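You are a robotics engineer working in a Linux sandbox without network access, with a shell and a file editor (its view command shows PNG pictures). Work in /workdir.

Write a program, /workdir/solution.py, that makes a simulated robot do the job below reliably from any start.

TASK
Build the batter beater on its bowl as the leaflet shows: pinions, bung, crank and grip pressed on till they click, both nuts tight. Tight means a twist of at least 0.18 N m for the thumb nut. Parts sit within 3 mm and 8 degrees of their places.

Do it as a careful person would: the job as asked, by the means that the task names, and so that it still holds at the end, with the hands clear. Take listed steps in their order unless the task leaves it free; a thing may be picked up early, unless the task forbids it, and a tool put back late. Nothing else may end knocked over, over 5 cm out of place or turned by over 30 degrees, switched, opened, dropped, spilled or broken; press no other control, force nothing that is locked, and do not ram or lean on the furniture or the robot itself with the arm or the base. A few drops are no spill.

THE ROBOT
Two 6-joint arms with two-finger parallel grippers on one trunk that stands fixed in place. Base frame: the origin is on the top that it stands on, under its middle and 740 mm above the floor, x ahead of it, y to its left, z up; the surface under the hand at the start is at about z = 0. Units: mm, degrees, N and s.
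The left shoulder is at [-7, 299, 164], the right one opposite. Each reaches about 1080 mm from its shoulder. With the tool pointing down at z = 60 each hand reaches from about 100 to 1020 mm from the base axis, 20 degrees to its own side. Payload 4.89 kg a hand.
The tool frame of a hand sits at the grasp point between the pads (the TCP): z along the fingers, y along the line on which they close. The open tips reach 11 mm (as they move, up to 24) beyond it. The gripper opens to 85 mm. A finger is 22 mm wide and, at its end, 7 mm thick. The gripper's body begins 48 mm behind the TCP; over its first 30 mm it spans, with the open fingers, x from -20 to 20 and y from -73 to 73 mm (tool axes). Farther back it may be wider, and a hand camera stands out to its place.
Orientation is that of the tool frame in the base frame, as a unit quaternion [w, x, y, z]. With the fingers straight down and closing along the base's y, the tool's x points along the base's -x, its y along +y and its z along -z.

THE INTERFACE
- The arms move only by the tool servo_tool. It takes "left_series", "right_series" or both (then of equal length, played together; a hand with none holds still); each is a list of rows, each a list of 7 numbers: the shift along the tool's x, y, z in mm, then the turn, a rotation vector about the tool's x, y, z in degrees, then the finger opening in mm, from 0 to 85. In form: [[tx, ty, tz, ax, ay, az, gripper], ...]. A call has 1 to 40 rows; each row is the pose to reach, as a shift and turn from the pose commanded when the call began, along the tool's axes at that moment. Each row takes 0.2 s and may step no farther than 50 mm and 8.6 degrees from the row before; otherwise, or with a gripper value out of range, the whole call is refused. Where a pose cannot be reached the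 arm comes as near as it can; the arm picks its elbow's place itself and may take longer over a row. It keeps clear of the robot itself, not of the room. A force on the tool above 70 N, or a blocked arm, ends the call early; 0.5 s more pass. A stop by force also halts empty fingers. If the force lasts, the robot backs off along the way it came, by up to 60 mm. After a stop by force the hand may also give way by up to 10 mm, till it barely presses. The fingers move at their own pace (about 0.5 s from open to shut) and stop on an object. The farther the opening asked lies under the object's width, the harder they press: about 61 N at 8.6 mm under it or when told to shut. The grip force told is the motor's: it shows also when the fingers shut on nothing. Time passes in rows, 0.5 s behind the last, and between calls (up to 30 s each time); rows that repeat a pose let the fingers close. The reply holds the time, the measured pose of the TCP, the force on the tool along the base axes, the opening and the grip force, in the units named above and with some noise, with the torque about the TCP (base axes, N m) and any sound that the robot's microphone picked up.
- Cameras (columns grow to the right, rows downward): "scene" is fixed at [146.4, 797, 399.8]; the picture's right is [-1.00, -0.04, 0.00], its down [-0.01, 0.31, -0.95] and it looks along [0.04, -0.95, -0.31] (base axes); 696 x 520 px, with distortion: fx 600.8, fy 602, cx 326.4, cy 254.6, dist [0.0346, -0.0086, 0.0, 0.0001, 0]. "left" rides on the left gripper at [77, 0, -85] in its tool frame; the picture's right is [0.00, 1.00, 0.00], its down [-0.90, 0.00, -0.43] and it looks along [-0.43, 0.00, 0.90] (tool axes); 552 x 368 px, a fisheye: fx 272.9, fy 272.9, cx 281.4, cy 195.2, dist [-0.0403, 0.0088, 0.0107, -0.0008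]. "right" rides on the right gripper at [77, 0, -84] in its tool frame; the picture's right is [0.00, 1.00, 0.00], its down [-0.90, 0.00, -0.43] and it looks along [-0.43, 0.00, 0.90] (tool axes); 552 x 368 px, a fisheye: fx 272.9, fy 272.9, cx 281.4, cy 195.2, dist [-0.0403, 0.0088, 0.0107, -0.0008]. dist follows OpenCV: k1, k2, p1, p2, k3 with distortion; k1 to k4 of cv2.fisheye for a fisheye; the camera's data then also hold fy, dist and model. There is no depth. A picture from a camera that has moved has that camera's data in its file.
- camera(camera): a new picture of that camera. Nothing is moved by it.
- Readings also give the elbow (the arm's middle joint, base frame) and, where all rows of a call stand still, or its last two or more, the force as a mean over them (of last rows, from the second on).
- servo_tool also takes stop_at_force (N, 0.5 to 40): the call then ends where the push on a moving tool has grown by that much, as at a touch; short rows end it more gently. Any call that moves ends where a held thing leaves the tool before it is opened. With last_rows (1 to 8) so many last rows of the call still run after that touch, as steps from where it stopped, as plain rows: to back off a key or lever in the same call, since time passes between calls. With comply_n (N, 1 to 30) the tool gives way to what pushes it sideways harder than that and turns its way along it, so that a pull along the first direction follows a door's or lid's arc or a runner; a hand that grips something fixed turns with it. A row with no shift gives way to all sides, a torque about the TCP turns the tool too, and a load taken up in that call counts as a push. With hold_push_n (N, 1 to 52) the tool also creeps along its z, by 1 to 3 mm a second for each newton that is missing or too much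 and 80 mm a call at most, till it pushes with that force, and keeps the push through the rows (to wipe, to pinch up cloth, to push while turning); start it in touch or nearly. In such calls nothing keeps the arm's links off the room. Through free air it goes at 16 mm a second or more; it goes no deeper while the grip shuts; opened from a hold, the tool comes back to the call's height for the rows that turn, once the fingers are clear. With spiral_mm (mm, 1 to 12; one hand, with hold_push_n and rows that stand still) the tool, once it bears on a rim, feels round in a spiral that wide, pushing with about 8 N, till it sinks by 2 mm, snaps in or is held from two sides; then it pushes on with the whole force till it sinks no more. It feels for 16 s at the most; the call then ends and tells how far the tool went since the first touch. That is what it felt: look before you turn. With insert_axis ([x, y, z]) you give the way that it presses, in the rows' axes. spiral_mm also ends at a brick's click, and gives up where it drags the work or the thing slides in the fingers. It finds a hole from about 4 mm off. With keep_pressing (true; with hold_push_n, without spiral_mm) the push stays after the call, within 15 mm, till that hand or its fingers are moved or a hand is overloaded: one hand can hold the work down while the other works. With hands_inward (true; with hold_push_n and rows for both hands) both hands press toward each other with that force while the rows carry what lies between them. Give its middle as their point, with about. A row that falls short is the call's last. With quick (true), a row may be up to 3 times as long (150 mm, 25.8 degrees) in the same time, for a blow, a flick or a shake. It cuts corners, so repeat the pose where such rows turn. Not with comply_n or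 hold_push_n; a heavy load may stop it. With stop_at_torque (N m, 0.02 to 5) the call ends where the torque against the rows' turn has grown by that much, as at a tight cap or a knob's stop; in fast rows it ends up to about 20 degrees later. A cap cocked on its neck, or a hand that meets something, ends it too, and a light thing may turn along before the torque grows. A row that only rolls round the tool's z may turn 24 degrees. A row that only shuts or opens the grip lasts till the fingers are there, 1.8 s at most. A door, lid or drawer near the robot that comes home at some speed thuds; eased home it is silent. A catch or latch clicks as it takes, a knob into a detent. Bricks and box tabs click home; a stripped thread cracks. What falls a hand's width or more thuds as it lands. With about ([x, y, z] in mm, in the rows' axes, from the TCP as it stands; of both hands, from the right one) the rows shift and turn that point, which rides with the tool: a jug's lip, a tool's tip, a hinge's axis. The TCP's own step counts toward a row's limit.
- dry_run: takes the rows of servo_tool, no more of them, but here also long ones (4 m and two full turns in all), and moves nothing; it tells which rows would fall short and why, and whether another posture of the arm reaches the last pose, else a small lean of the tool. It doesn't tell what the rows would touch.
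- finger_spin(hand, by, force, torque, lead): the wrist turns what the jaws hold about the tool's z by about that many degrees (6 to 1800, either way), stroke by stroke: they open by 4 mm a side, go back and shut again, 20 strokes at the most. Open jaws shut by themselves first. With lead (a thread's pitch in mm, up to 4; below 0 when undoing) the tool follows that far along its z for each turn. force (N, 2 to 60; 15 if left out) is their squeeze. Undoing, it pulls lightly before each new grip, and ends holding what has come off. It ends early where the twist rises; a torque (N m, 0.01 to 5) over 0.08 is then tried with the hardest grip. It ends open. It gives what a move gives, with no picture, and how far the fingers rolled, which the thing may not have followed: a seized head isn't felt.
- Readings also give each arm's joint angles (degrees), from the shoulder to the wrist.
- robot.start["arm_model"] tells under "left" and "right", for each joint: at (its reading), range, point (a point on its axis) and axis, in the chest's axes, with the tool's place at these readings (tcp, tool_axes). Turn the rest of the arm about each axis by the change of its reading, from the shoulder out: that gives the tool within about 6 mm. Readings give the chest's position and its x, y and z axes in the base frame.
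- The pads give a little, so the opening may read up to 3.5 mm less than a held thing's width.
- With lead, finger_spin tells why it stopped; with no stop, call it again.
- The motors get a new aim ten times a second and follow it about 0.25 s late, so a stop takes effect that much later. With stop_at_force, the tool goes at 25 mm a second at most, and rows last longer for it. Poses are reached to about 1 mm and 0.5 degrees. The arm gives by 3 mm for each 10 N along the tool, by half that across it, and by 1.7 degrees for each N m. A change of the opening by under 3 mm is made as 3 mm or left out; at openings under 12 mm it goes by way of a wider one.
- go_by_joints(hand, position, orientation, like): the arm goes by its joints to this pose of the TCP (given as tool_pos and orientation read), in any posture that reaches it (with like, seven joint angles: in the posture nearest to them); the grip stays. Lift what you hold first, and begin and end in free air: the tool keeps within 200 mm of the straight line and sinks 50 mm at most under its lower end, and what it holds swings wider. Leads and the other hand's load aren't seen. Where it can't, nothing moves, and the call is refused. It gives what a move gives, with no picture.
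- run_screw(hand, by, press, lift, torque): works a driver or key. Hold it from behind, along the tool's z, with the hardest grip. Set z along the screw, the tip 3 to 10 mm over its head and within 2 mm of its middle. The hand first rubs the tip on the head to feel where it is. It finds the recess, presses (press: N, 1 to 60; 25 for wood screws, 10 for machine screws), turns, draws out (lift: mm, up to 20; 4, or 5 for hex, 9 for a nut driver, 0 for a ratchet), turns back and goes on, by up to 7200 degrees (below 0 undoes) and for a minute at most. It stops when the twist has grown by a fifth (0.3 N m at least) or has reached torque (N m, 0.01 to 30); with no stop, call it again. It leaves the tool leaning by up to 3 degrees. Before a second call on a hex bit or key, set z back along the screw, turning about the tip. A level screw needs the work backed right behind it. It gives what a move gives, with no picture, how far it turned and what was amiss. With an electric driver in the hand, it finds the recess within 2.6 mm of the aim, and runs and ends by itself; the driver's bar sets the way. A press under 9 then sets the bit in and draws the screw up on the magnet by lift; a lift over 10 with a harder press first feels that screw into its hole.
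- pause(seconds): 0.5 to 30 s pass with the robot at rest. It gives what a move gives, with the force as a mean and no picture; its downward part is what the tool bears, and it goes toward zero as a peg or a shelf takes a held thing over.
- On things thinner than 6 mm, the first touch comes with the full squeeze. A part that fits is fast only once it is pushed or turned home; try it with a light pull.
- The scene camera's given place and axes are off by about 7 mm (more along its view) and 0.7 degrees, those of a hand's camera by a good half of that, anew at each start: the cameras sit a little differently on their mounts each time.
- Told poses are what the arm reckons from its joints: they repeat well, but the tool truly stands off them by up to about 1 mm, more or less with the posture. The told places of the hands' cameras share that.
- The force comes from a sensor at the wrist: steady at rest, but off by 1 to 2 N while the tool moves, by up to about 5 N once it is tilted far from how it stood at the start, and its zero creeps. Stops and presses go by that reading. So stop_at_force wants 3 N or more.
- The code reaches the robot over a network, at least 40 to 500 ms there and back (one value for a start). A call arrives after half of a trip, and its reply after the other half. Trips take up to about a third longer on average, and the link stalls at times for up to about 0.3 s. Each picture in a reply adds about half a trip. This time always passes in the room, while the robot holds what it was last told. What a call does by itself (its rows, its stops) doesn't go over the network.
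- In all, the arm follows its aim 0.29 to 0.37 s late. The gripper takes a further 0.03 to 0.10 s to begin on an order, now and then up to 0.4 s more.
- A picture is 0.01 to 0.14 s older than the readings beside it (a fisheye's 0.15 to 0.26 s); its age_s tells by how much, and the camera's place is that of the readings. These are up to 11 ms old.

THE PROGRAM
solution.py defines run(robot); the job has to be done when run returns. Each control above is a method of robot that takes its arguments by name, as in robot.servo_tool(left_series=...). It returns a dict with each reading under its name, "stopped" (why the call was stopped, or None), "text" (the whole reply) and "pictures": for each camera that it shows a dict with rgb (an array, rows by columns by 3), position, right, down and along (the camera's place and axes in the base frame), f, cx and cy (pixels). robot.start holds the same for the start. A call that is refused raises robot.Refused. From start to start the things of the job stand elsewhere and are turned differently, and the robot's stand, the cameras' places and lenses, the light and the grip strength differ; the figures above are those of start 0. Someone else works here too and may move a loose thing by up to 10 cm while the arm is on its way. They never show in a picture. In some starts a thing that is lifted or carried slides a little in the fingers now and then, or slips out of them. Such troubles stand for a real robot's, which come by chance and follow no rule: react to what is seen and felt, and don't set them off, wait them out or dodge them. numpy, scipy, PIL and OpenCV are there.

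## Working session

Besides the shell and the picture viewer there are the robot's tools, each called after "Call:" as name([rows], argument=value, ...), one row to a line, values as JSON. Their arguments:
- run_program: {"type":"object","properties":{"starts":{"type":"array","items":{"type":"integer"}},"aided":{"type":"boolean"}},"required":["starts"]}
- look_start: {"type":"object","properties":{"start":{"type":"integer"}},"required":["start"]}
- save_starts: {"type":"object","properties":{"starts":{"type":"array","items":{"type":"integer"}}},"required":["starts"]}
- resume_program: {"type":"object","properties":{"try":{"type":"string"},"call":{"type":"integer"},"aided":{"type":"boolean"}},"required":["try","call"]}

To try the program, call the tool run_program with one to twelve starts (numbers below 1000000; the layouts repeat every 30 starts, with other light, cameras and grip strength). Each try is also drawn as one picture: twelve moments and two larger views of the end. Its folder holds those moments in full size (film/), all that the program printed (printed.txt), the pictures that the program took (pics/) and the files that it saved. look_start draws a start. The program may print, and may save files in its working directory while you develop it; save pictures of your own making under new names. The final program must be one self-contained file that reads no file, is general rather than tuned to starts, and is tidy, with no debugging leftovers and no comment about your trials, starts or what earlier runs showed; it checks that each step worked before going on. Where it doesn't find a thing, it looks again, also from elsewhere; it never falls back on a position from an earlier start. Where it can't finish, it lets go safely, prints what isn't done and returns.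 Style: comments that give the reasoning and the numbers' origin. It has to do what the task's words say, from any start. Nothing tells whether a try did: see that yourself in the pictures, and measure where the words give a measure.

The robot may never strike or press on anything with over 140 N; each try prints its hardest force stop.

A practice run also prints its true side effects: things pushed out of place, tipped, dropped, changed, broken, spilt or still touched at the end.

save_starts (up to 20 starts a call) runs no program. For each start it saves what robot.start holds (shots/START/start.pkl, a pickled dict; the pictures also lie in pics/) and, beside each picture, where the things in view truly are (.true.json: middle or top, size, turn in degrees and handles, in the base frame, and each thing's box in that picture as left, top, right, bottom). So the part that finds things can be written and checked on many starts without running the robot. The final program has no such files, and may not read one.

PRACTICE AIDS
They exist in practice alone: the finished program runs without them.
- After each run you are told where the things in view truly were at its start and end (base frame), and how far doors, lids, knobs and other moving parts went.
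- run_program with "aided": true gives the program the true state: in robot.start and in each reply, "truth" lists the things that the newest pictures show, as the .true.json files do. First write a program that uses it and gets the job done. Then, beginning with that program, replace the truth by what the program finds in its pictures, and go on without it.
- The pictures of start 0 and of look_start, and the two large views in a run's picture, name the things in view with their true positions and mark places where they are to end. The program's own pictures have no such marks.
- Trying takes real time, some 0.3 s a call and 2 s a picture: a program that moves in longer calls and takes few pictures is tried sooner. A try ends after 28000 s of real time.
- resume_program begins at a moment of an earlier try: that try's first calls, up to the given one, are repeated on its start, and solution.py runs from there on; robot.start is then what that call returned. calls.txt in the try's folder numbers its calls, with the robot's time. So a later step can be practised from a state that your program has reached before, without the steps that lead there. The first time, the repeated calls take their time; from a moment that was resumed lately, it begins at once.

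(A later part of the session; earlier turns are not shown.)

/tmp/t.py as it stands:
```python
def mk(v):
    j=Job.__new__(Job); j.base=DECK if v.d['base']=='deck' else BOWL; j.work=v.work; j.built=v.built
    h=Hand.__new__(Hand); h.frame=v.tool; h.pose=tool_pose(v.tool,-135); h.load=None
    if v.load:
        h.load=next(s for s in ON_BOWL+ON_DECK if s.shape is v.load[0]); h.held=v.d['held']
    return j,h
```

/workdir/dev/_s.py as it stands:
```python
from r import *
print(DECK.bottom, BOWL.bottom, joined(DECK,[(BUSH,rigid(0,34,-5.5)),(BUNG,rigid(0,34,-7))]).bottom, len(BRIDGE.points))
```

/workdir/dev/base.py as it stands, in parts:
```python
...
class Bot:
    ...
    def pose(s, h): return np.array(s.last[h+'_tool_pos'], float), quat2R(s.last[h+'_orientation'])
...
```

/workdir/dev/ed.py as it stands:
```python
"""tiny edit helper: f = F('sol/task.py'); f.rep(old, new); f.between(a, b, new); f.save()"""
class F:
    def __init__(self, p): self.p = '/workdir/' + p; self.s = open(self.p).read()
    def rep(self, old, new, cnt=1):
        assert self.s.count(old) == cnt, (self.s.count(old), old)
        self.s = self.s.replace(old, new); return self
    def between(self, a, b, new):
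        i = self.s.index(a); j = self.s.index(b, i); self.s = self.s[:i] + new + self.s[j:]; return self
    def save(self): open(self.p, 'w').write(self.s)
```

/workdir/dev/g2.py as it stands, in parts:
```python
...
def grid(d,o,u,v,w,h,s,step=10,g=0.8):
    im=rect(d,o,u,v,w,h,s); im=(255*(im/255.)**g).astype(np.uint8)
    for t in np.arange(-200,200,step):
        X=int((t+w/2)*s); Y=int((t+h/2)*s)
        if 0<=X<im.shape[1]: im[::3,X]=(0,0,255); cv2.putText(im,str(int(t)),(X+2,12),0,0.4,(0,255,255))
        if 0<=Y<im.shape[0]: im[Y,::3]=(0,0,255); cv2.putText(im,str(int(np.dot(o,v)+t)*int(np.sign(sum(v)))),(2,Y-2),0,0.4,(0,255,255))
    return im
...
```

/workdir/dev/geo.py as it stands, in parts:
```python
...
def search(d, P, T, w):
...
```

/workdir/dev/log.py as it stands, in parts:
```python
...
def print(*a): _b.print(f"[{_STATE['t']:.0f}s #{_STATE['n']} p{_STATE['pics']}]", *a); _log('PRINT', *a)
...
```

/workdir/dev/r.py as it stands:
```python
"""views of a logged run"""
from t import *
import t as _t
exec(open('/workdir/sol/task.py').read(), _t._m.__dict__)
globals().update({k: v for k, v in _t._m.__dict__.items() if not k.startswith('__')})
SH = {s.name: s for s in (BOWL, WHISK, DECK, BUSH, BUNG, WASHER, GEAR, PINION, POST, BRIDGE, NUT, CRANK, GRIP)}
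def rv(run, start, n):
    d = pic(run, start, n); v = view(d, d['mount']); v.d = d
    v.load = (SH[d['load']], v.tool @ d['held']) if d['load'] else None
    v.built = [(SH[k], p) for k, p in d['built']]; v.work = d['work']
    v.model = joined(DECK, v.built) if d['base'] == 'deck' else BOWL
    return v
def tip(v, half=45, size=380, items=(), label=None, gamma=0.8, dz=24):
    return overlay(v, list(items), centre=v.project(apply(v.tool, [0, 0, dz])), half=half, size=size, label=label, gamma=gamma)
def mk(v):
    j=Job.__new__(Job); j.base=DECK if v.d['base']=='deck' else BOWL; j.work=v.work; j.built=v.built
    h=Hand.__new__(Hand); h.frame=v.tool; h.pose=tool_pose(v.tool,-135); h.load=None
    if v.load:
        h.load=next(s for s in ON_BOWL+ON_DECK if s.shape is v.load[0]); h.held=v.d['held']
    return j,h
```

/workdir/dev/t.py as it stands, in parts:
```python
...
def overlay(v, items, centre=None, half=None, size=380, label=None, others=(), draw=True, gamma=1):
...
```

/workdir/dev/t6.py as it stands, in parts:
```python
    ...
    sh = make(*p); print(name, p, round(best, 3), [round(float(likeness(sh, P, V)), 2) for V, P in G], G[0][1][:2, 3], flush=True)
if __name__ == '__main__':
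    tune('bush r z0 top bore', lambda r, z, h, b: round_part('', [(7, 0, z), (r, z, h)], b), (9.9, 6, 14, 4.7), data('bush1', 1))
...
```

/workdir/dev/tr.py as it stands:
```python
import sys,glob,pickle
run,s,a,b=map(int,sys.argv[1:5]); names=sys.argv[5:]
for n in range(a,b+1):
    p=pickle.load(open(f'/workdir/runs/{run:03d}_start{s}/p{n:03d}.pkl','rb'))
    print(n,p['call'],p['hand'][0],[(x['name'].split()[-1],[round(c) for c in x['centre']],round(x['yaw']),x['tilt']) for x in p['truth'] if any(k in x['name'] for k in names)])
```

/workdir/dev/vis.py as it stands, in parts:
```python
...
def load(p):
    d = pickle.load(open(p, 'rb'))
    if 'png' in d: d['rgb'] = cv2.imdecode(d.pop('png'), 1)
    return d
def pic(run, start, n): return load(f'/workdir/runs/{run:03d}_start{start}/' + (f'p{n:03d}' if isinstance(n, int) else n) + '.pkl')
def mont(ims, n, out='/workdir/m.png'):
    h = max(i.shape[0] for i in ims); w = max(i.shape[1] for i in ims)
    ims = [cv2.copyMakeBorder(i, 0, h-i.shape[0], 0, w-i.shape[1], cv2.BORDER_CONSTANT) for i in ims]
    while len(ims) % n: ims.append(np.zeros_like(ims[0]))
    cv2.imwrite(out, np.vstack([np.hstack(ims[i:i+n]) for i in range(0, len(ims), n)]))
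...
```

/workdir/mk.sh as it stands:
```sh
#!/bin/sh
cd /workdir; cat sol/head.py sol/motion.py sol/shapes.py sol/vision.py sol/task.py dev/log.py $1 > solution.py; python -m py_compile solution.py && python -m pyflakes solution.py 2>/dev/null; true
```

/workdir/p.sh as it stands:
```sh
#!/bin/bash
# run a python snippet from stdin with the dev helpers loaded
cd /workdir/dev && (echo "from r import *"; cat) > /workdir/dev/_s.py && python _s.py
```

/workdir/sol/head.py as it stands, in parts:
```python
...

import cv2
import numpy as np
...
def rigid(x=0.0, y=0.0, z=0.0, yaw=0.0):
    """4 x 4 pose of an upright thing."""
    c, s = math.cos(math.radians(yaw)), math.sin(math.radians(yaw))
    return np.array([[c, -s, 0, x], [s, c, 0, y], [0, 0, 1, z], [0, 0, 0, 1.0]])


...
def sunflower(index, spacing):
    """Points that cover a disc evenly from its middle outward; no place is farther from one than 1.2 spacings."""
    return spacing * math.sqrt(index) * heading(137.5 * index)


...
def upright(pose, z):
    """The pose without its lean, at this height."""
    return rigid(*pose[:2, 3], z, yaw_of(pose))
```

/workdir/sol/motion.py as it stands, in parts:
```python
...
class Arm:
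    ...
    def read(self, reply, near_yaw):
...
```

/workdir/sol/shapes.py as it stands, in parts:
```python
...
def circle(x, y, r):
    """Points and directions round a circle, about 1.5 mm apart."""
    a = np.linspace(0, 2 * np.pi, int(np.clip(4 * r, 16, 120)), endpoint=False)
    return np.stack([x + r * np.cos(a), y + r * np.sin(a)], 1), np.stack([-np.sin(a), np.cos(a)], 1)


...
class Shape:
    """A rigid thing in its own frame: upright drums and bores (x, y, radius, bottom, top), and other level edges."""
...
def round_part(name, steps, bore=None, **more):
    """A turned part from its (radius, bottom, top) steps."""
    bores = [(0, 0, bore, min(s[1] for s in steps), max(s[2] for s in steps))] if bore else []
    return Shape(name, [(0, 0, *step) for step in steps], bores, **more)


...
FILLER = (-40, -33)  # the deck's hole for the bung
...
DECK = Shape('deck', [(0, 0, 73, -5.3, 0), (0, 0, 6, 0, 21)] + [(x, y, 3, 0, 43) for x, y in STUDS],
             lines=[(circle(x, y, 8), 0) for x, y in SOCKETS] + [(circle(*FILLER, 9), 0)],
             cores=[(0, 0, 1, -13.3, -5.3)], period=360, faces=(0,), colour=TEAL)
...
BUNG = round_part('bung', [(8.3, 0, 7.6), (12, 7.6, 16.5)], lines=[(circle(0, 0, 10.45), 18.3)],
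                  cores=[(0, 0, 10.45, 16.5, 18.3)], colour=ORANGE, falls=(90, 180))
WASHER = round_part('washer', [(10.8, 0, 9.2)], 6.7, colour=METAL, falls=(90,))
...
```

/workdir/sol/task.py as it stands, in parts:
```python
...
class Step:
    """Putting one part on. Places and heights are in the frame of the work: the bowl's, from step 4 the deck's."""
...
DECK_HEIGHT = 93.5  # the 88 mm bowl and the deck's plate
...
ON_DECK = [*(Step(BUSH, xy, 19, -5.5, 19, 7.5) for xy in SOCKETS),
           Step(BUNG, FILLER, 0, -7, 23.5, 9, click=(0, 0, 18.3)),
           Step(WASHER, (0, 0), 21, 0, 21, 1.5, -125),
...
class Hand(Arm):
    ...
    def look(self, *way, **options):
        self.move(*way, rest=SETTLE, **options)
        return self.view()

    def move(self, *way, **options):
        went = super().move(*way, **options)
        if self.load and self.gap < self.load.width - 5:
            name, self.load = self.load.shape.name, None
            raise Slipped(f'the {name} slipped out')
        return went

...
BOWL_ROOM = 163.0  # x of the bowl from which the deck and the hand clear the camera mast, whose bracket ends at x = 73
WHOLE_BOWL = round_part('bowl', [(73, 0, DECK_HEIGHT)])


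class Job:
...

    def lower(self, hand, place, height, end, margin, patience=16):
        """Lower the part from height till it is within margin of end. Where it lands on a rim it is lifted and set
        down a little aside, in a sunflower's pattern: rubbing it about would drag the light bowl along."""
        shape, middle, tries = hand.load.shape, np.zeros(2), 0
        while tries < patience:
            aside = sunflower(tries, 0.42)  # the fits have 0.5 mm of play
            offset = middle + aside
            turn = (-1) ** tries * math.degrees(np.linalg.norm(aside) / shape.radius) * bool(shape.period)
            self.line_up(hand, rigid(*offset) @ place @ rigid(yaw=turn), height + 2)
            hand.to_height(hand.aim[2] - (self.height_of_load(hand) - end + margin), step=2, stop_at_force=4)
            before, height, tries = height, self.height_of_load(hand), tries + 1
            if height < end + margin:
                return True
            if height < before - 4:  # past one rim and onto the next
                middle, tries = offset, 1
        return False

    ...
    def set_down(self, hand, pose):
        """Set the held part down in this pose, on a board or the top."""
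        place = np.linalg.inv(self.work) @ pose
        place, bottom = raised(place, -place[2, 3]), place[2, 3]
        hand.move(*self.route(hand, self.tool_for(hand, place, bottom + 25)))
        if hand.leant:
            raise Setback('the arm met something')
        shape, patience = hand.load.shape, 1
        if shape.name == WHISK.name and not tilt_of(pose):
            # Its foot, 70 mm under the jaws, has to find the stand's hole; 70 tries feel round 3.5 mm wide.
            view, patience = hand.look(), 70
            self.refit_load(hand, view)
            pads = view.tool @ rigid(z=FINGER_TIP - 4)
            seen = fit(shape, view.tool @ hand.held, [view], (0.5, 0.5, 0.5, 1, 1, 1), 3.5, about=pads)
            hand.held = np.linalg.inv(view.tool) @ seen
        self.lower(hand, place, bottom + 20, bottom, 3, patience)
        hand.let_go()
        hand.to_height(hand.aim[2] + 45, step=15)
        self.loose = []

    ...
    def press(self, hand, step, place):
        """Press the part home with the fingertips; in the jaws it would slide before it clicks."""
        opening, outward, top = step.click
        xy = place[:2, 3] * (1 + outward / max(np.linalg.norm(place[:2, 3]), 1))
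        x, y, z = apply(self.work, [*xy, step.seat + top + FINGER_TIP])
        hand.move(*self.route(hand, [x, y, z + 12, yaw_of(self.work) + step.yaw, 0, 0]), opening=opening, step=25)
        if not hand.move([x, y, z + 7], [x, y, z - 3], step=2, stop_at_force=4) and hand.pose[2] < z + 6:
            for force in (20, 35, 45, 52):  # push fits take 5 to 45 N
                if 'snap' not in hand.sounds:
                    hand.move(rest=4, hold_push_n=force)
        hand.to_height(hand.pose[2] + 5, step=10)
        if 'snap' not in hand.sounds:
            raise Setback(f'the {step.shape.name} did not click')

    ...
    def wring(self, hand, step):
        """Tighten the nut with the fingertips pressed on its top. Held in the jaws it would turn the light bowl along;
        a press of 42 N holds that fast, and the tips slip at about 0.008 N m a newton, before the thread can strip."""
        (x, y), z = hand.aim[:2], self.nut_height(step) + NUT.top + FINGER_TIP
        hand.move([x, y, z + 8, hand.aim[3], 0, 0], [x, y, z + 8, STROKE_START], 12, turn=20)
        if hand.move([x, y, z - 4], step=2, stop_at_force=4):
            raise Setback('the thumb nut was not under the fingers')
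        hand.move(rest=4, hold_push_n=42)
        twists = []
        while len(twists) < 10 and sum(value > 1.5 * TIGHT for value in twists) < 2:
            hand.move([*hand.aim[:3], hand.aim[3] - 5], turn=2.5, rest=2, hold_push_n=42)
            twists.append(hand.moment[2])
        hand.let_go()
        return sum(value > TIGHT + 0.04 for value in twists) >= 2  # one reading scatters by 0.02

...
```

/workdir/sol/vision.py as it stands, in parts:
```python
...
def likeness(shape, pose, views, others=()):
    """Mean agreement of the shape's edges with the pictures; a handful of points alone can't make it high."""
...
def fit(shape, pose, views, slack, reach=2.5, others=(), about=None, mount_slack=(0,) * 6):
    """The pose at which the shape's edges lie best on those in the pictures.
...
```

```bash
cd /workdir; python dev/sum.py 59; awk '/==== grip/{c++} c>=1' runs/059_start66/log.txt | cut -c1-230 | grep -v "  pic\|  dry"
```

```text
059_start66 grip 60 | whisk:1 | whisk:1 | deck:2 | bush:2 p | bush:3 | bung:16 !the bung did not go on. | bung:8 snap20 | washer:1 | gear:1 | pinion:1 snap35 | pinion:0 !the pinion slipped out. | pinion:1 snap35 | post:0 !the post was not between the fingers. | post:1 p | post:2 | bridge:1 | nut:1 13x0.29 p | nut:1 13x0.3 p | crank:1 snap35 | grip:1 !the grip did not click. !the grip did not click. !Stopped: the grip did not click. Not done: grip
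==== grip (0, -48.3) t=1174 #581
-- take
* grasp [-90.  -0.] at [ 185. -238.   48.]
  l 1178s #583 [185.7, -238.3, 118.1, -89.7, -0.1, -0.2] err [0.7, -0.4, 0.1, 0.3, -0.1, -0.2] F [-0.2, 0.0, 0.5] Mz 0.01 gap 40.0 0.0 {'opening': 39.6}  
  l 1183s #585 [184.9, -239.0, 48.6, -90.0, 0.2, 0.0] err [0.0, -0.5, 0.6, 0.0, 0.2, 0.0] F [-1.1, 0.0, 0.9] Mz 0.0 gap 40.0 0.0 {'stop_at_force': 5}  
  l 1185s #587 [185.2, -238.1, 48.9, -90.0, 0.2, 0.0] err [0.4, 0.2, -0.0, 0.0, 0.2, 0.0] F [-0.7, -0.5, 0.5] Mz 0.0 gap 23.6 58.7   
  l 1186s #588 [185.1, -238.1, 74.1, -90.0, 0.2, 0.0] err [0.3, 0.2, 0.2] F [0.2, 0.0, 0.7] Mz -0.02 gap 23.6 58.4   
-- approach
  l 1189s #589 [179.0, -54.5, 233.5, -87.4, 0.1, 0.1] err [0.0, -0.1, 0.1, -0.2, -0.1, 0.0] F [-0.9, -0.7, 0.0] Mz 0.0 gap 23.6 58.9   
* held [-0.06, -0.03, -37.34, 0.17, 0.02, -90.0] like 0.65
* work True [176.7, -6.31, 93.95, 0.05, -0.13, 2.87] like 0.70 [([177.0, -6.0, 109.0], -87.0, 0)]
* turned [0.18, 0.06, 52.59, 1.49, -1.73, 0.84]
  l 1193s #591 [179.4, -55.5, 212.9, -87.4, 0.1, 0.1] err [0.3, -0.5, 0.4, -0.3, -0.0, -0.1] F [-1.2, 0.1, 1.0] Mz 0.0 gap 23.6 58.8 {'stop_at_force': 5}  
* held [-0.06, 0.03, -37.82, 0.17, 0.02, -90.0] like 0.65
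* work True [176.54, -6.29, 94.0, 0.07, -0.12, 2.91] like 0.70 [([177.0, -6.0, 109.0], -87.0, 0)]
-- insert
  l 1195s #593 [179.4, -55.5, 210.9, -87.4, 0.1, 0.1] err [0.4, -0.5, -0.2, -0.3, -0.0, -0.1] F [-0.8, -0.4, 1.1] Mz -0.01 gap 23.6 58.7 {'stop_at_force': 5}  
  l 1196s #594 [179.6, -55.4, 211.8, -87.0, -0.7, -0.3] err [0.6, -0.4, 0.7, 0.1, -0.1, 0.0] F [-1.3, -0.2, 0.2] Mz 0.0 gap 23.6 58.5   
  lined [  0.22 -48.85] miss [0.28 0.11] z 79.3
  l 1200s #595 [179.0, -55.4, 193.7, -87.0, -0.7, -0.3] err [-0.0, -0.4, 7.2] F [-0.3, -1.2, 2.4] Mz 0.01 gap 23.6 58.4 {'stop_at_force': 4} {'stopped in row 1': 'force'} STOP
* inserted grip height 61.9 seat 61
  l 1201s #596 [178.9, -55.2, 208.2, -87.0, -0.7, -0.3] err [-0.1, -0.2, -0.5] F [-1.3, -0.1, 0.2] Mz -0.01 gap 31.9 0.1   
  l 1203s #597 [180.7, -80.5, 247.2, -87.0, -0.2, 0.0] err [0.4, -0.5, -0.1, 0.1, -0.2, 0.0] F [-0.3, -0.2, 0.8] Mz -0.01 gap 31.9 0.0   
* work True [176.51, -6.16, 93.95, 0.15, -0.2, 2.74] like 0.71 [([177.0, -6.0, 109.0], -87.0, 0)]
* seat grip [0.14, -49.36, 61.93, -0.0, 0.0, 0.0] like 0.71 []
-- press
  l 1206s #599 [178.4, -55.5, 224.1, -87.0, -0.2, 0.0] err [-0.3, -0.2, -0.0, 0.3, -0.2, 0.0] F [-0.8, 0.2, 1.0] Mz 0.0 gap 0.0 44.4 {'opening': 0}  
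  l 1209s #600 [178.8, -56.0, 210.6, -87.0, -0.0, 0.0] err [0.1, -0.7, 1.5] F [-0.3, -0.7, 4.3] Mz -0.02 gap 0.0 48.9 {'stop_at_force': 4}  
  l 1210s #601 [178.9, -55.0, 215.9, -87.0, -0.1, 0.1] err [0.2, 0.3, 0.3] F [-0.6, 0.4, 0.3] Mz -0.01 gap 0.0 44.7   
  l 1212s #602 [176.8, -56.2, 258.7, -90.1, -0.0, 0.2] err [0.3, -0.0, 0.4, -0.1, -0.0, 0.2] F [-0.6, 0.3, -0.1] Mz -0.01 gap 0.0 44.9   
* work True [176.55, -6.05, 94.05, 0.09, -0.06, 2.78] like 0.67 [([177.0, -6.0, 109.0], -87.0, 0)]
PRINT Trying again: the grip did not click.
-- press
  l 1214s #604 [178.8, -55.0, 224.4, -87.2, -0.1, 0.1] err [-0.2, 0.0, 0.1, -0.0, -0.1, 0.1] F [-0.8, 0.0, 0.2] Mz -0.01 gap 0.0 44.5 {'opening': 0}  
  l 1217s #605 [179.2, -55.4, 210.7, -87.2, -0.0, 0.0] err [0.2, -0.4, 1.4] F [-0.7, 0.2, 4.1] Mz -0.01 gap 0.0 48.6 {'stop_at_force': 4}  
  l 1218s #606 [179.3, -55.5, 216.0, -87.2, -0.0, 0.0] err [0.3, -0.5, 0.3] F [-0.8, 0.3, 0.4] Mz -0.01 gap 0.0 44.4   
  l 1220s #607 [177.0, -55.8, 258.4, -89.8, 0.1, 0.1] err [0.5, 0.3, 0.0, 0.2, 0.1, 0.1] F [-0.2, 0.1, 0.2] Mz -0.01 gap 0.0 44.3   
* work True [176.65, -6.15, 93.72, 0.11, -0.02, 2.8] like 0.62 [([177.0, -6.0, 109.0], -87.0, 0)]
PRINT Trying again: the grip did not click.
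-- press
  l 1222s #609 [179.1, -54.6, 224.0, -87.4, 0.1, 0.1] err [-0.1, 0.6, 0.1, -0.2, 0.1, 0.1] F [-1.0, -0.4, 0.3] Mz 0.0 gap 0.0 44.7 {'opening': 0}  
  l 1224s #610 [179.6, -55.4, 210.7, -87.4, 0.2, 0.1] err [0.4, -0.2, 1.8] F [-0.9, 0.5, 4.1] Mz 0.0 gap 0.0 48.6 {'stop_at_force': 4}  
  l 1226s #611 [179.7, -55.4, 215.8, -87.4, 0.1, 0.1] err [0.5, -0.2, 0.1] F [0.1, -0.1, 0.4] Mz -0.01 gap 0.0 44.3   
  l 1228s #612 [176.7, -56.0, 258.1, -90.2, -0.0, 0.0] err [0.0, 0.2, 0.1, -0.2, -0.0, 0.0] F [-0.2, 0.1, -0.1] Mz -0.01 gap 0.0 44.5   
* work True [176.58, -6.11, 93.77, 0.1, 0.02, 2.76] like 0.65 [([177.0, -6.0, 109.0], -87.0, 0)]
  l 1230s #614 [176.9, -56.0, 260.0, -90.2, -0.0, 0.0] err [0.2, 0.1, 0.0] F [-0.3, 0.6, -0.6] Mz -0.01 gap 0.0 43.8   
  r 1231s #615 [-130.4, -239.0, 680.4, 89.8, 0.1, 0.1] err [-0.6, 0.9, 0.2] F [0.4, -0.2, 0.1] Mz 0.01 gap 27.6 0.0   
PRINT Stopped: the grip did not click. Not done: grip
```

```bash
cd /workdir && python - <<'E'
import glob,re,collections,numpy as np
D=collections.defaultdict(list)
for f in glob.glob('runs/04[01]_*/log.txt')+glob.glob('runs/05[09]_*/log.txt')+glob.glob('runs/03[5-9]_*/log.txt'):
    L=open(f).read().split('\n'); name=None
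    for i,l in enumerate(L):
        if l.startswith('===='): name=l[5:].split(' (')[0]
        if l in('-- press','-- wring'):
            for m in L[i+1:i+4]:
                if "stop_at_force': 4" in m:
                    D[name].append((eval(re.search(r'err (\[.*?\])',m)[1])[2], 'STOP' in m)); break
for k,v in D.items(): print(k, sorted(a for a,b in v), sum(not b for a,b in v))
E
awk '/==== bung/{c++} c>=1' runs/059_start66/log.txt | grep "lined\|STOP\|====\|\* " | cut -c1-150 | awk '/==== washer/{exit} {print}' | sed 's/ F .*//' 
```

```text
bung [2.9, 3.1, 3.6, 4.1, 4.4, 4.4, 4.5, 4.5, 4.5, 4.6, 4.6, 4.6, 4.7, 4.7, 4.8, 4.8] 0
pinion [4.0, 4.1, 4.1, 4.1, 4.3, 4.4, 4.4, 4.4, 4.4, 4.5, 4.5, 4.5, 4.5, 4.6, 4.6, 4.6, 4.6, 4.6, 4.6, 4.7, 4.7, 4.7, 4.8, 4.8, 4.8, 4.8, 4.8, 4.8, 4.9, 5.0, 5.0, 5.1] 0
thumb nut [3.3, 3.3, 3.4, 3.5, 3.7, 3.7, 3.8, 3.8, 3.8, 3.8, 3.9, 4.0, 4.0, 4.0, 4.0, 4.1, 4.1, 4.1, 4.1, 4.2, 4.2, 4.2, 4.2, 4.3, 4.3, 4.3, 4.3, 4.3, 4.4, 4.5, 4.6, 4.6] 0
crank [3.0, 3.2, 3.3, 3.4, 3.5, 3.6, 3.6, 3.7, 3.7, 3.8, 3.8, 3.9, 3.9, 4.0, 4.0, 4.2] 0
grip [1.4, 1.5, 1.8, 2.6, 2.6, 2.6, 2.7, 2.9, 2.9, 2.9, 2.9, 3.0, 3.0, 3.3, 3.3, 3.3, 3.4, 3.5] 3
==== bung (-40, -33) t=321 #156
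* grasp [-90.  -0.] at [ 185. -298.   43.]
* held [0.36, 0.13, -32.7, 0.23, -0.05, -90.16] like 0.41
* work True [171.87, -3.91, 93.7, 0.01, -0.02, -0.41] like 0.69 [([172.0, -3.0, 109.0], -90.0, 0)]
* held [0.36, 0.07, -32.64, 0.23, -0.05, -90.16] like 0.65
* work True [172.19, -4.15, 93.94, 0.14, 0.02, -0.26] like 0.69 [([172.0, -3.0, 109.0], -90.0, 0)]
  lined [-40. -33.] miss [ 0.04 -0.17] z 3.0
  l 346s #170 [132.9, -37.5, 125.8, -89.8, -0.2, -1.1] err [0.7, -0.2, 10.7]
  lined [-40.31 -32.72] miss [0.15 0.21] z 1.3
  l 348s #172 [132.3, -37.0, 125.8, -89.9, 0.4, -0.1] err [0.5, -0.0, 10.5]
  lined [-39.95 -33.59] miss [0.38 0.02] z 1.3
  l 352s #175 [132.5, -38.6, 126.5, -89.8, -0.2, -1.0] err [0.2, -0.7, 11.2]
  lined [-39.56 -32.42] miss [1.16 0.21] z 2.0
  l 355s #178 [132.9, -36.6, 126.3, -89.8, -0.1, 0.6] err [0.3, 0.1, 11.0]
  lined [-40.83 -33.15] miss [-0.01 -0.2 ] z 1.8
  l 359s #181 [131.5, -38.1, 126.1, -89.8, -0.6, -0.2] err [0.2, -0.7, 10.8]
  lined [-39.21 -33.5 ] miss [ 0.77 -0.76] z 1.6
  l 363s #184 [133.8, -37.8, 126.5, -89.9, 1.1, -0.4] err [0.7, -0.0, 10.9]
  lined [-40.27 -32.01] miss [ 0.31 -0.44] z 2.0
  l 367s #187 [131.9, -36.6, 124.9, -89.8, 0.5, 0.8] err [0.0, -0.3, 9.2]
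  lined [-40.51 -33.99] miss [-0.09  0.13] z 0.4
  l 369s #189 [131.7, -38.0, 126.4, -89.8, 0.2, 0.1] err [0.1, 0.3, 11.3]
  lined [-38.88 -32.59] miss [ 0.22 -0.11] z 1.9
  l 372s #191 [133.3, -36.8, 126.2, -89.8, 0.3, -0.0] err [0.0, 0.1, 10.9]
  lined [-41.16 -32.52] miss [-0.38  0.46] z 1.7
  l 375s #194 [130.7, -37.3, 126.5, -89.8, -0.7, -0.6] err [-0.3, -0.5, 11.4]
  lined [-39.44 -34.2 ] miss [ 0.54 -0.32] z 2.0
  l 379s #197 [133.3, -38.7, 126.5, -89.8, 0.8, -0.2] err [0.6, -0.2, 10.9]
  lined [-39.58 -31.67] miss [-0.14  0.11] z 2.0
  l 381s #199 [132.3, -36.1, 125.3, -89.8, 0.2, -0.0] err [-0.3, -0.1, 10.0]
  lined [-41.26 -33.73] miss [ 0.25 -0.14] z 0.8
  l 384s #201 [131.1, -38.0, 126.4, -89.8, 0.2, -0.0] err [0.2, 0.0, 11.0]
  lined [-38.52 -33.33] miss [ 0.04 -0.09] z 1.9
  l 387s #204 [133.5, -37.7, 126.5, -89.9, -0.1, 0.4] err [-0.1, -0.1, 11.1]
  lined [-40.9  -31.71] miss [-0.6   0.23] z 2.0
  l 391s #207 [131.2, -36.0, 125.8, -89.9, -0.3, -0.3] err [-0.1, -0.0, 10.4]
  lined [-40.21 -34.61] miss [ 0.16 -0.1 ] z 1.3
  l 394s #209 [131.8, -38.9, 126.6, -89.8, 0.2, -0.0] err [-0.1, -0.0, 11.2]
==== bung (-40, -33) t=394 #209
  lined [  14.31 -293.87] miss [0.06 0.05] z -60.6
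  l 402s #212 [185.4, -298.5, 43.4, -89.8, 0.2, -0.0] err [0.2, -0.3, 3.1]
* survey thumb nut [4.6, -296.1, 10.0] 0 t0 | post [120.7, -163.6, 10.0] 0 t0 | post [120.8, -230.0, 10.0] 0 t0 | washer [120.8, -295.9, 10.0] 0 t0 | 
* grasp [-90.  -0.] at [ 185. -298.   43.]
* held [0.62, 0.45, -32.77, 0.12, 0.04, -90.16] like 0.48
* work True [172.08, -3.54, 93.81, 0.01, -0.08, -0.2] like 0.71 [([172.0, -3.0, 109.0], -91.0, 0)]
* held [0.62, 0.3, -33.07, 0.12, 0.04, -90.16] like 0.69
* work True [171.88, -4.01, 93.7, 0.16, -0.02, -0.2] like 0.69 [([172.0, -3.0, 109.0], -91.0, 0)]
  lined [-40. -33.] miss [0.04 0.08] z 3.0
  l 453s #234 [132.4, -37.2, 126.0, -90.3, 0.7, -1.2] err [0.4, 0.3, 10.5]
  lined [-40.31 -32.72] miss [0.07 0.09] z 1.4
  l 456s #237 [132.4, -37.5, 125.7, -90.3, -0.3, -0.5] err [0.7, -0.3, 10.3]
  lined [-39.95 -33.59] miss [-0.17  0.67] z 1.1
  l 460s #240 [132.9, -38.2, 126.5, -90.3, -0.3, -1.1] err [0.7, -0.1, 11.2]
  lined [-39.56 -32.42] miss [0.15 0.2 ] z 1.9
  l 464s #243 [132.8, -36.5, 125.8, -90.3, 0.8, -0.3] err [0.3, 0.4, 9.8]
  lined [-40.83 -33.15] miss [-0.24 -0.31] z 1.1
  l 467s #246 [131.8, -37.5, 126.3, -90.3, 0.2, -1.2] err [0.5, 0.2, 10.9]
  lined [-39.21 -33.5 ] miss [ 0.1  -0.05] z 1.7
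  l 470s #248 [132.8, -37.8, 126.3, -90.3, 0.0, -0.2] err [-0.0, 0.2, 10.7]
  lined [-40.27 -32.01] miss [ 0.11 -0.  ] z 1.6
  l 473s #250 [132.0, -36.4, 121.7, -90.3, 0.1, -0.1] err [0.2, 0.1, 5.9]
* inserted bung height -5.0 seat -7
* work True [172.04, -3.86, 93.72, 0.07, 0.02, -0.4] like 0.71 [([172.0, -3.0, 109.0], -91.0, 0)]
* seat bung [-40.14, -32.74, -5.56, 0.0, 0.0, 0.0] like 0.80 []
  l 481s #255 [132.2, -36.7, 128.9, -90.3, 0.1, -0.1] err [0.4, -0.1, 2.9]
```

```bash
cd /workdir && cat > dev/pecks.py <<'E'
import glob,re,collections,sys,numpy as np
import matplotlib; matplotlib.use('Agg'); import matplotlib.pyplot as plt
S=collections.defaultdict(list); Fa=collections.defaultdict(list); N=collections.defaultdict(list)
for f in sum((glob.glob(f'/workdir/runs/{int(r):03d}_*/log.txt') for r in sys.argv[1:]),[]):
    name=None; cur=[]; ins=False
    for l in open(f):
        if l.startswith('===='):
            if cur and ins: Fa[name]+=cur; N[name].append(99)
            name=l[5:].split(' (')[0]; cur=[]; ins=False; first=None
        if l.startswith('-- insert'): ins=True
        if l.startswith('  lined') and ins:
            a,b=[np.array(x.split(),float) for x in re.findall(r'\[(.*?)\]',l)]
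            if first is None: first=a
            cur.append(a+b-first)
        if l.startswith('* inserted'):
            S[name].append(cur[-1]); Fa[name]+=cur[:-1]; N[name].append(len(cur)); cur=[]
fig,ax=plt.subplots(2,5,figsize=(17,7.4))
for a,k in zip(ax.ravel(),[k for k in S if k not in('deck','bush')]):
    s=np.array(S[k]); fa=np.array(Fa[k]).reshape(-1,2)
    a.plot(*fa.T,'rx',ms=4); a.plot(*s.T,'go',ms=4); a.set_title(k); a.set_xlim(-2,2); a.set_ylim(-2,2); a.grid()
for k in S: print(k, sorted(N[k]), np.mean(S[k],0).round(2))
plt.tight_layout(); plt.savefig('/workdir/m.png',dpi=80)
E
python dev/pecks.py 36 37 38 39 40 41 50 59 2>&1 | tail -15
```

```text
Traceback (most recent call last):
  File "/workdir/dev/pecks.py", line 2, in <module>
    import matplotlib; matplotlib.use('Agg'); import matplotlib.pyplot as plt
    ^^^^^^^^^^^^^^^^^
ModuleNotFoundError: No module named 'matplotlib'
```

```bash
cd /workdir && python - <<'E'
s=open('dev/pecks.py').read()
s=s.replace("import matplotlib; matplotlib.use('Agg'); import matplotlib.pyplot as plt","import cv2")
i=s.index('fig,ax')
s=s[:i]+'''ims=[]
for k in [k for k in S if k not in('deck','bush')]:
    im=np.full((300,300,3),255,np.uint8)
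    for g in range(-2,3): cv2.line(im,(150+70*g,0),(150+70*g,300),(200,)*3); cv2.line(im,(0,150+70*g),(300,150+70*g),(200,)*3)
    for P,c in((Fa[k],(0,0,255)),(S[k],(0,160,0))):
        for x,y in P: cv2.circle(im,(int(150+70*x),int(150-70*y)),3,c,-1)
    cv2.putText(im,k,(14,24),0,0.6,(0,0,0),1); ims.append(im)
for k in S: print(k, sorted(N[k]), np.mean(S[k],0).round(2))
cv2.imwrite('/workdir/m.png',np.vstack([np.hstack(ims[:5]),np.hstack(ims[5:10])]))
'''
open('dev/pecks.py','w').write(s)
E
python dev/pecks.py 36 37 38 39 40 41 50 59 2>&1 | tail -15
```

```text
whisk [1, 1, 1, 1, 1, 1, 1, 1, 1, 1, 1, 1, 1, 1, 1, 1, 1, 1, 1, 1, 1, 1, 1, 1, 1, 1, 1, 1, 1, 1, 1, 1, 2, 4] [0.08 0.13]
deck [2, 2, 2, 2, 2, 2, 2, 2, 2, 2, 2, 2, 2, 2, 2, 2] [-0.41  0.02]
bush [2, 2, 2, 2, 2, 2, 2, 2, 2, 2, 2, 2, 2, 2, 2, 2, 2, 2, 2, 2, 2, 2, 2, 3, 3, 3, 3, 3, 3, 3, 3, 4] [-0.61 -0.13]
bung [1, 1, 1, 1, 2, 2, 2, 2, 2, 2, 3, 5, 7, 7, 7, 12, 99, 99] [-0.24  0.61]
washer [1, 1, 1, 1, 1, 2, 2, 2, 2, 2, 2, 4, 4, 4, 4, 15, 99] [0.07 0.35]
drive gear [1, 1, 1, 1, 1, 1, 1, 1, 1, 1, 1, 1, 1, 1, 1, 2] [-0.15  0.07]
pinion [1, 1, 1, 1, 1, 1, 1, 1, 1, 1, 1, 1, 1, 1, 1, 1, 1, 1, 1, 1, 1, 1, 1, 1, 1, 1, 1, 1, 1, 2, 2, 2] [0.05 0.07]
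post [1, 1, 1, 1, 1, 1, 1, 1, 1, 1, 1, 1, 1, 1, 1, 1, 1, 2, 2, 2, 2, 2, 2, 2, 2, 2, 2, 2, 4, 5, 7, 10] [-0.2   0.25]
bridge [1, 1, 1, 1, 1, 1, 1, 1, 1, 1, 1, 1, 1, 1, 1, 2] [0.01 0.01]
thumb nut [1, 1, 1, 1, 1, 1, 1, 1, 1, 1, 1, 1, 1, 1, 1, 1, 1, 1, 1, 1, 1, 1, 1, 1, 1, 1, 1, 1, 1, 2, 2, 8] [-0.08  0.15]
crank [1, 1, 1, 1, 1, 1, 1, 1, 1, 1, 1, 1, 1, 2, 2, 2] [0.06 0.05]
grip [1, 1, 1, 1, 1, 1, 1, 1, 1, 1, 1, 1, 1, 1, 2, 2] [-0.01  0.03]
```

View /workdir/m.png

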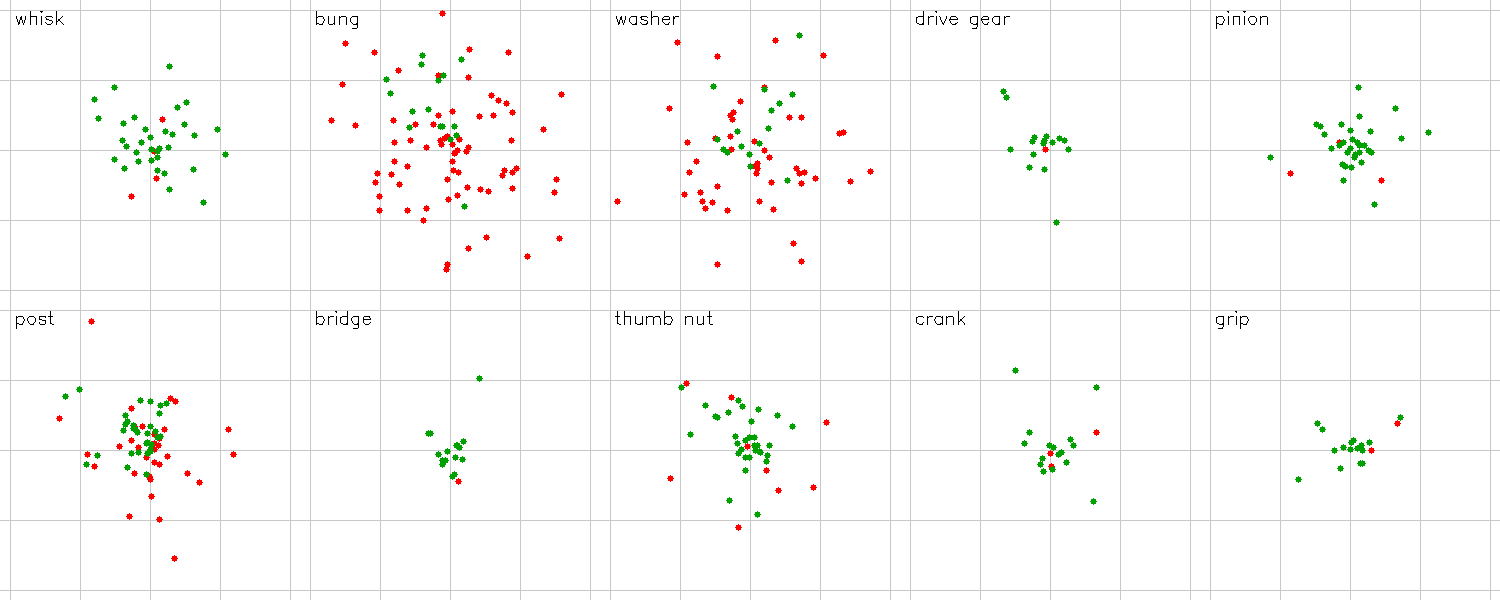

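```bash
cd /workdir && cat > dev/bias.py <<'E'
from r import *
import re,glob
def cases(name):
    for f in sum((sorted(glob.glob(f'/workdir/runs/{r:03d}_*/log.txt')) for r in (40,41,50,59)),[]):
        run,s=map(int,re.search(r'(\d+)_start(\d+)',f).groups()); cur=None
        for l in open(f):
            if l.startswith('===='): cur=dict(pics=[],at=[]) if l[5:].startswith(name) else None
            if cur is None: continue
            if l.startswith('-- take'): cur['pics']=[]
            if l.startswith('-- insert'): cur['at']=[]
            if l.startswith('  pic'): cur['pics'].append(int(l.split()[1][1:]))
            if l.startswith('* held'): cur['held']=eval(l[7:l.index(']')+1])
            if l.startswith('* work'): cur['work']=eval(l[l.index('['):l.index(']')+1])
            if l.startswith('  lined'): cur['at'].append([np.array(x.split(),float) for x in re.findall(r'\[(.*?)\]',l)])
            if l.startswith('* inserted'):
                yield run,s,list(cur['pics']),sum(cur['at'][-1])-cur['at'][0][0],len(cur['at']),cur['held'],cur['work']
if __name__=='__main__':
  rows=[]
  for name,sh in (('bung',BUNG),('washer',WASHER)):
    ims=[]
    for run,s,pics,off,n,held,work in cases(name):
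        print(name,run,s,off.round(2),n,'held',held[:3],held[3:5],'workz',work[2])
        if len(ims)<4:
            v=rv(run,s,pics[1]); h=rv(run,s,pics[2]); w=rv(run,s,pics[3])
            ims+= [overlay(v,[(sh,v.tool@h.d['held'])]),overlay(w,[w.load])]
    rows.append(np.hstack(ims))
  cv2.imwrite('/workdir/m.png',np.vstack(rows))
E
cd dev && python bias.py
```

```text
bung 40 42 [-0.31  0.58] 1 held [0.22, 0.26, -33.02] [-0.18, -0.17] workz 93.95
bung 40 43 [-0.9   1.01] 2 held [-0.14, 0.1, -33.77] [0.0, -0.11] workz 93.91
bung 41 44 [-0.53  0.55] 5 held [0.73, 0.22, -32.16] [-0.07, -0.18] workz 93.95
bung 41 45 [0.07 0.34] 2 held [0.25, -0.44, -32.47] [0.17, -0.09] workz 93.73
bung 41 47 [-0.09  1.06] 7 held [-0.02, -0.32, -32.23] [-0.09, 0.01] workz 93.69
bung 41 48 [0.01 0.15] 1 held [0.39, 0.14, -33.69] [-0.15, 0.06] workz 94.12
bung 41 49 [0.16 1.29] 12 held [0.4, -0.11, -33.5] [-0.16, 0.1] workz 93.82
bung 41 50 [-0.4   1.22] 2 held [-0.23, -0.03, -32.84] [-0.02, -0.1] workz 93.76
bung 41 51 [-0.39  1.35] 7 held [-0.03, 0.56, -33.16] [0.08, 0.01] workz 93.78
bung 41 52 [-0.1   0.34] 2 held [-0.45, 0.02, -33.31] [-0.04, 0.16] workz 93.55
bung 41 53 [-0.58  0.32] 1 held [-0.37, 0.18, -33.4] [-0.05, 0.16] workz 93.6
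bung 41 54 [-0.14  0.34] 2 held [0.22, -0.1, -33.32] [0.06, -0.25] workz 94.17
bung 41 55 [-0.85  0.8 ] 2 held [0.22, 0.56, -33.75] [-0.46, 0.1] workz 93.68
bung 50 64 [ 0.21 -0.8 ] 3 held [0.54, 0.08, -32.57] [0.01, 0.02] workz 93.98
bung 50 65 [0.09 0.21] 1 held [-0.07, -0.32, -33.73] [-0.11, -0.1] workz 93.59
bung 59 66 [-0.16  0.99] 7 held [0.62, 0.3, -33.07] [0.12, 0.04] workz 93.7
washer 40 42 [0.6 0.8] 4 held [-0.05, 0.09, -24.63] [-0.31, 0.31] workz 93.71
washer 40 43 [-0.32 -0.04] 1 held [-0.04, -0.29, -25.92] [0.06, 0.18] workz 93.85
washer 41 44 [0.71 1.64] 4 held [0.59, 0.53, -25.22] [0.14, 0.06] workz 93.68
washer 41 45 [ 0.54 -0.43] 1 held [-0.19, -0.32, -25.81] [0.08, 0.16] workz 94.01
washer 41 47 [0.42 0.67] 4 held [0.72, -0.44, -24.99] [-0.12, -0.06] workz 94.12
washer 41 48 [-0.01 -0.06] 1 held [-0.77, -0.06, -25.24] [0.02, -0.06] workz 93.68
washer 41 49 [0.13 0.1 ] 1 held [-0.27, -0.08, -25.38] [0.02, -0.19] workz 93.64
washer 41 50 [-0.18  0.26] 2 held [-0.28, -0.16, -25.74] [0.1, -0.08] workz 93.54
washer 41 51 [0.31 0.57] 4 held [-0.12, 0.53, -24.64] [0.23, -0.02] workz 93.68
washer 41 52 [-0.12  0.05] 2 held [-0.13, 0.37, -26.43] [-0.08, 0.15] workz 93.53
washer 41 53 [-0.47  0.15] 2 held [-0.3, 0.08, -25.64] [0.14, -0.08] workz 93.97
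washer 41 54 [-0.52  0.91] 15 held [-0.06, -0.18, -25.78] [0.08, -0.13] workz 93.99
washer 41 55 [0.27 0.31] 2 held [0.3, 0.41, -20.98] [0.01, -0.2] workz 93.67
washer 50 64 [0.21 0.87] 2 held [0.32, -0.16, -25.18] [-0.1, -0.08] workz 93.87
washer 50 65 [-0.38  0.01] 2 held [0.25, -0.17, -25.08] [-0.15, -0.04] workz 93.99
washer 59 66 [ 0.   -0.23] 1 held [-0.58, 0.19, -26.28] [0.05, 0.35] workz 93.73
```

View /workdir/m.png

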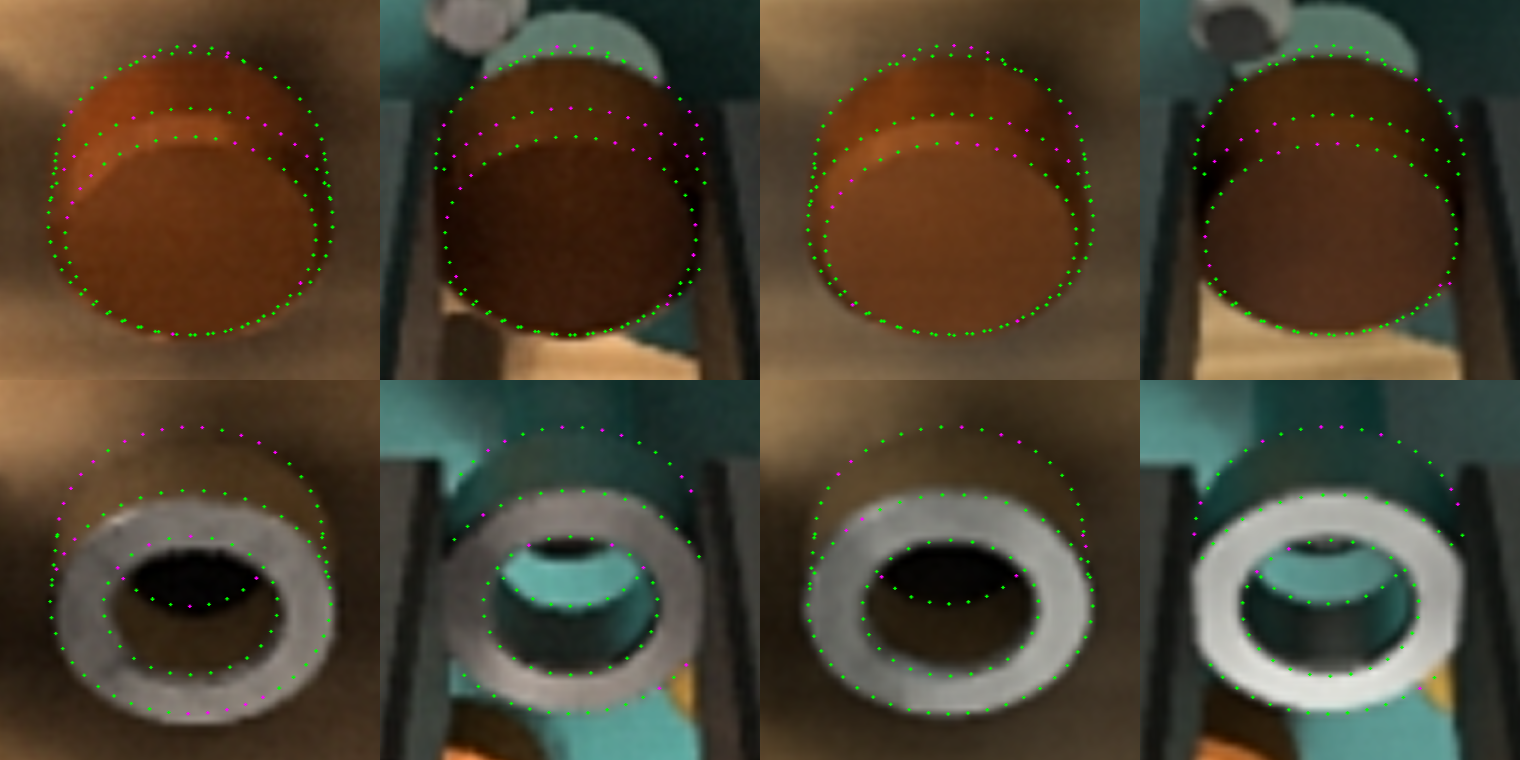

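```bash
cd /workdir && ./p.sh <<'E'
from bias import cases
from scipy.optimize import minimize
C=[]
for run,s,pics,off,n,held,work in list(cases('bung')):
    a,b,h=[rv(run,s,p) for p in pics[:3]]; b.mount=a.mount
    C.append(([a,b],upright(b.tool@h.d['held'],10),off))
def model(p):
    r,lo,hi,rt,top=p
    return round_part('bung',[(8.3,0,lo),(r,lo,hi)],lines=[(circle(0,0,rt),top)],cores=[(0,0,rt,hi,top)])
def est(sh,V,P):
    P=fit(sh,P,V[:1],(1.5,1.5,0,0,0,0),2.5)
    return fit(sh,P,V,(1,1,1,.2,.2,0),3.5)
def cost(p):
    sh=model([*p,18.3]); return -np.mean([likeness(sh,est(sh,V,P),V) for V,P,_ in C[::2]])
p0=np.array([12,7.6,16.5,10.45])
r=minimize(cost,p0,method='Nelder-Mead',options=dict(maxfev=90,initial_simplex=np.vstack([p0,p0+np.diag([-.4,.5,-.5,-.3])])))
print(cost(p0),r.fun,r.x)
new=model([*r.x,18.3])
print(np.array([[*(est(new,V,P)-est(BUNG,V,P))[:3,3],est(BUNG,V,P)[2,3],off[1]] for V,P,off in C]))
E
```

```text
-0.74920726 -0.7504785656929016 [12.02  7.51 16.34 10.36]
[[ 0.01 -0.03  0.05  9.9   0.58]
 [-0.   -0.01  0.11 10.27  1.01]
 [ 0.01 -0.04  0.09 10.    0.55]
 [ 0.   -0.03  0.09 10.31  0.34]
 [-0.   -0.02  0.11 10.4   1.06]
 [ 0.01 -0.02  0.1  10.47  0.15]
 [-0.   -0.05  0.01 10.43  1.29]
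 [-0.01 -0.01  0.11 10.07  1.22]
 [ 0.01 -0.03  0.1  10.39  1.35]
 [ 0.01 -0.    0.13 10.33  0.34]
 [ 0.01 -0.02  0.15  9.86  0.32]
 [ 0.   -0.03  0.06 10.55  0.34]
 [ 0.01 -0.03  0.08 10.33  0.8 ]
 [-0.   -0.01  0.13  9.94 -0.8 ]
 [-0.01 -0.01  0.08 10.28  0.21]
 [ 0.02 -0.    0.11 10.93  0.99]]
```

```bash
cd /workdir && ./p.sh <<'E'
from bias import cases
H=Shape('h',[],lines=[(circle(0,0,9),0)],cores=[(0,0,1,-9,-8)])
for run,s,pics,off,n,held,work in list(cases('bung'))[::2]:
    L=open(f'/workdir/runs/{run:03d}_start{s}/log.txt').read().split('\n')
    i=[k for k,l in enumerate(L) if l.startswith('* calibrated')][1]
    ps=[int(l.split()[1][1:]) for l in L[:i] if l.startswith('  pic')][-6:]
    m=rv(run,s,ps[-1]+1); V=[rv(run,s,p) for p in ps]
    for v in V: v.mount=m.mount
    W=m.work; P=fit(H,W@rigid(*FILLER),V,(1,1,0,0,0,0),2.5,[(DECK,W)])
    best=max(np.arange(8,9.6,.1),key=lambda r: likeness(Shape('h',[],lines=[(circle(0,0,r),0)],cores=[(0,0,1,-9,-8)]),P,V))
    a=rv(run,s,pics[2]); W2=rigid(*work[:3],work[5]); P2=fit(H,W2@rigid(*FILLER),[a],(1,1,0,0,0,0),2.5,[a.load])
    print(six(np.linalg.inv(W)@P)[:2],round(best,1),six(np.linalg.inv(W2)@P2)[:2],off)
E
```

```text
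[-40.02 -33.02] 9.3 [-40.64 -32.22] [-0.31  0.58]
[-39.97 -33.1 ] 9.4 [-40.23 -32.71] [-0.53  0.55]
[-40.07 -33.08] 9.3 [-40.68 -32.43] [-0.09  1.06]
[-40.07 -33.06] 9.3 [-40.63 -32.69] [0.16 1.29]
[-40.04 -33.04] 9.3 [-40.36 -32.64] [-0.39  1.35]
[-39.97 -33.06] 9.3 [-40.63 -33.53] [-0.58  0.32]
[-40.05 -33.02] 9.3 [-40.58 -32.75] [-0.85  0.8 ]
[-40.04 -33.05] 9.4 [-40.26 -32.94] [0.09 0.21]
```

```bash
cd /workdir/dev && python - <<'E'
from ed import F
f=F('sol/task.py')
f.rep("Step(BUNG, FILLER, 0, -7, 23.5, 9, click=(0, 0, 18.3)),","Step(BUNG, (-40.3, -32.4), 0, -7, 23.5, 9, click=(0, 0, 18.3)),  # the filler hole, measured by touch")
f.rep('''    def lower(self, hand, place, height, end, margin, patience=16):''','''    def lower(self, hand, place, height, end, margin, spots=FEELING):''')
f.rep('''        while tries < patience:
            aside = sunflower(tries, 0.42)''','''        while tries < len(spots):
            aside = sunflower(spots[tries], 0.42)''')
f.rep("shape, patience = hand.load.shape, 1","shape, spots = hand.load.shape, [0]")
f.rep("70 tries feel round 3.5 mm wide.","70 spots reach 3.5 mm round.").rep("view, patience = hand.look(), 70","view, spots = hand.look(), range(70)")
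f.rep("bottom, 3, patience)","bottom, 3, spots)")
f.rep('''WHOLE_BOWL = round_part('bowl', [(73, 0, DECK_HEIGHT)])
''','''WHOLE_BOWL = round_part('bowl', [(73, 0, DECK_HEIGHT)])
FEELING = (*range(16), *np.arange(0.5, 12))  # a sunflower's spots to 1.6 mm round, then those in between
''')
f.rep('''        if not hand.move([x, y, z + 7], [x, y, z - 3], step=2, stop_at_force=4) and hand.pose[2] < z + 6:
''','''        # The hand aims well under the part's top, since the arm and the crank's free end give by some millimetres.
        touched = not hand.move([x, y, z + 7], [x, y, z - 8], step=2, stop_at_force=4)
        if touched and hand.pose[2] < z + 6:
''')
f.rep("if hand.move([x, y, z - 4], step=2, stop_at_force=4):","if hand.move([x, y, z - 6], step=2, stop_at_force=4):")
f.save()
E
cd .. && ./mk.sh && grep -n -A12 "pinion slipped" runs/059_start66/log.txt | cut -c1-120 | grep "====\|survey\|inspect"; python dev/tr.py 59 66 77 79 pinion
```

```text
505-==== pinion (0, -34) t=598 #321
512-* survey post [121.1, -229.7, 10.0] 0 t0 | thumb nut [4.8, -295.9, 10.0] 0 t0 | thumb nut [63.0, -295.8, 10.0] 0 t0 
77 318 l [('pinion', [173, 30, 107], -92, 0), ('pinion', [63, -230, 15], -90, 0)]
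78 323 l [('pinion', [173, 30, 107], -92, 0), ('pinion', [57, -229, 15], -90, 0)]
79 325 l [('pinion', [173, 30, 107], -92, 0), ('pinion', [57, -229, 15], -90, 0)]
```

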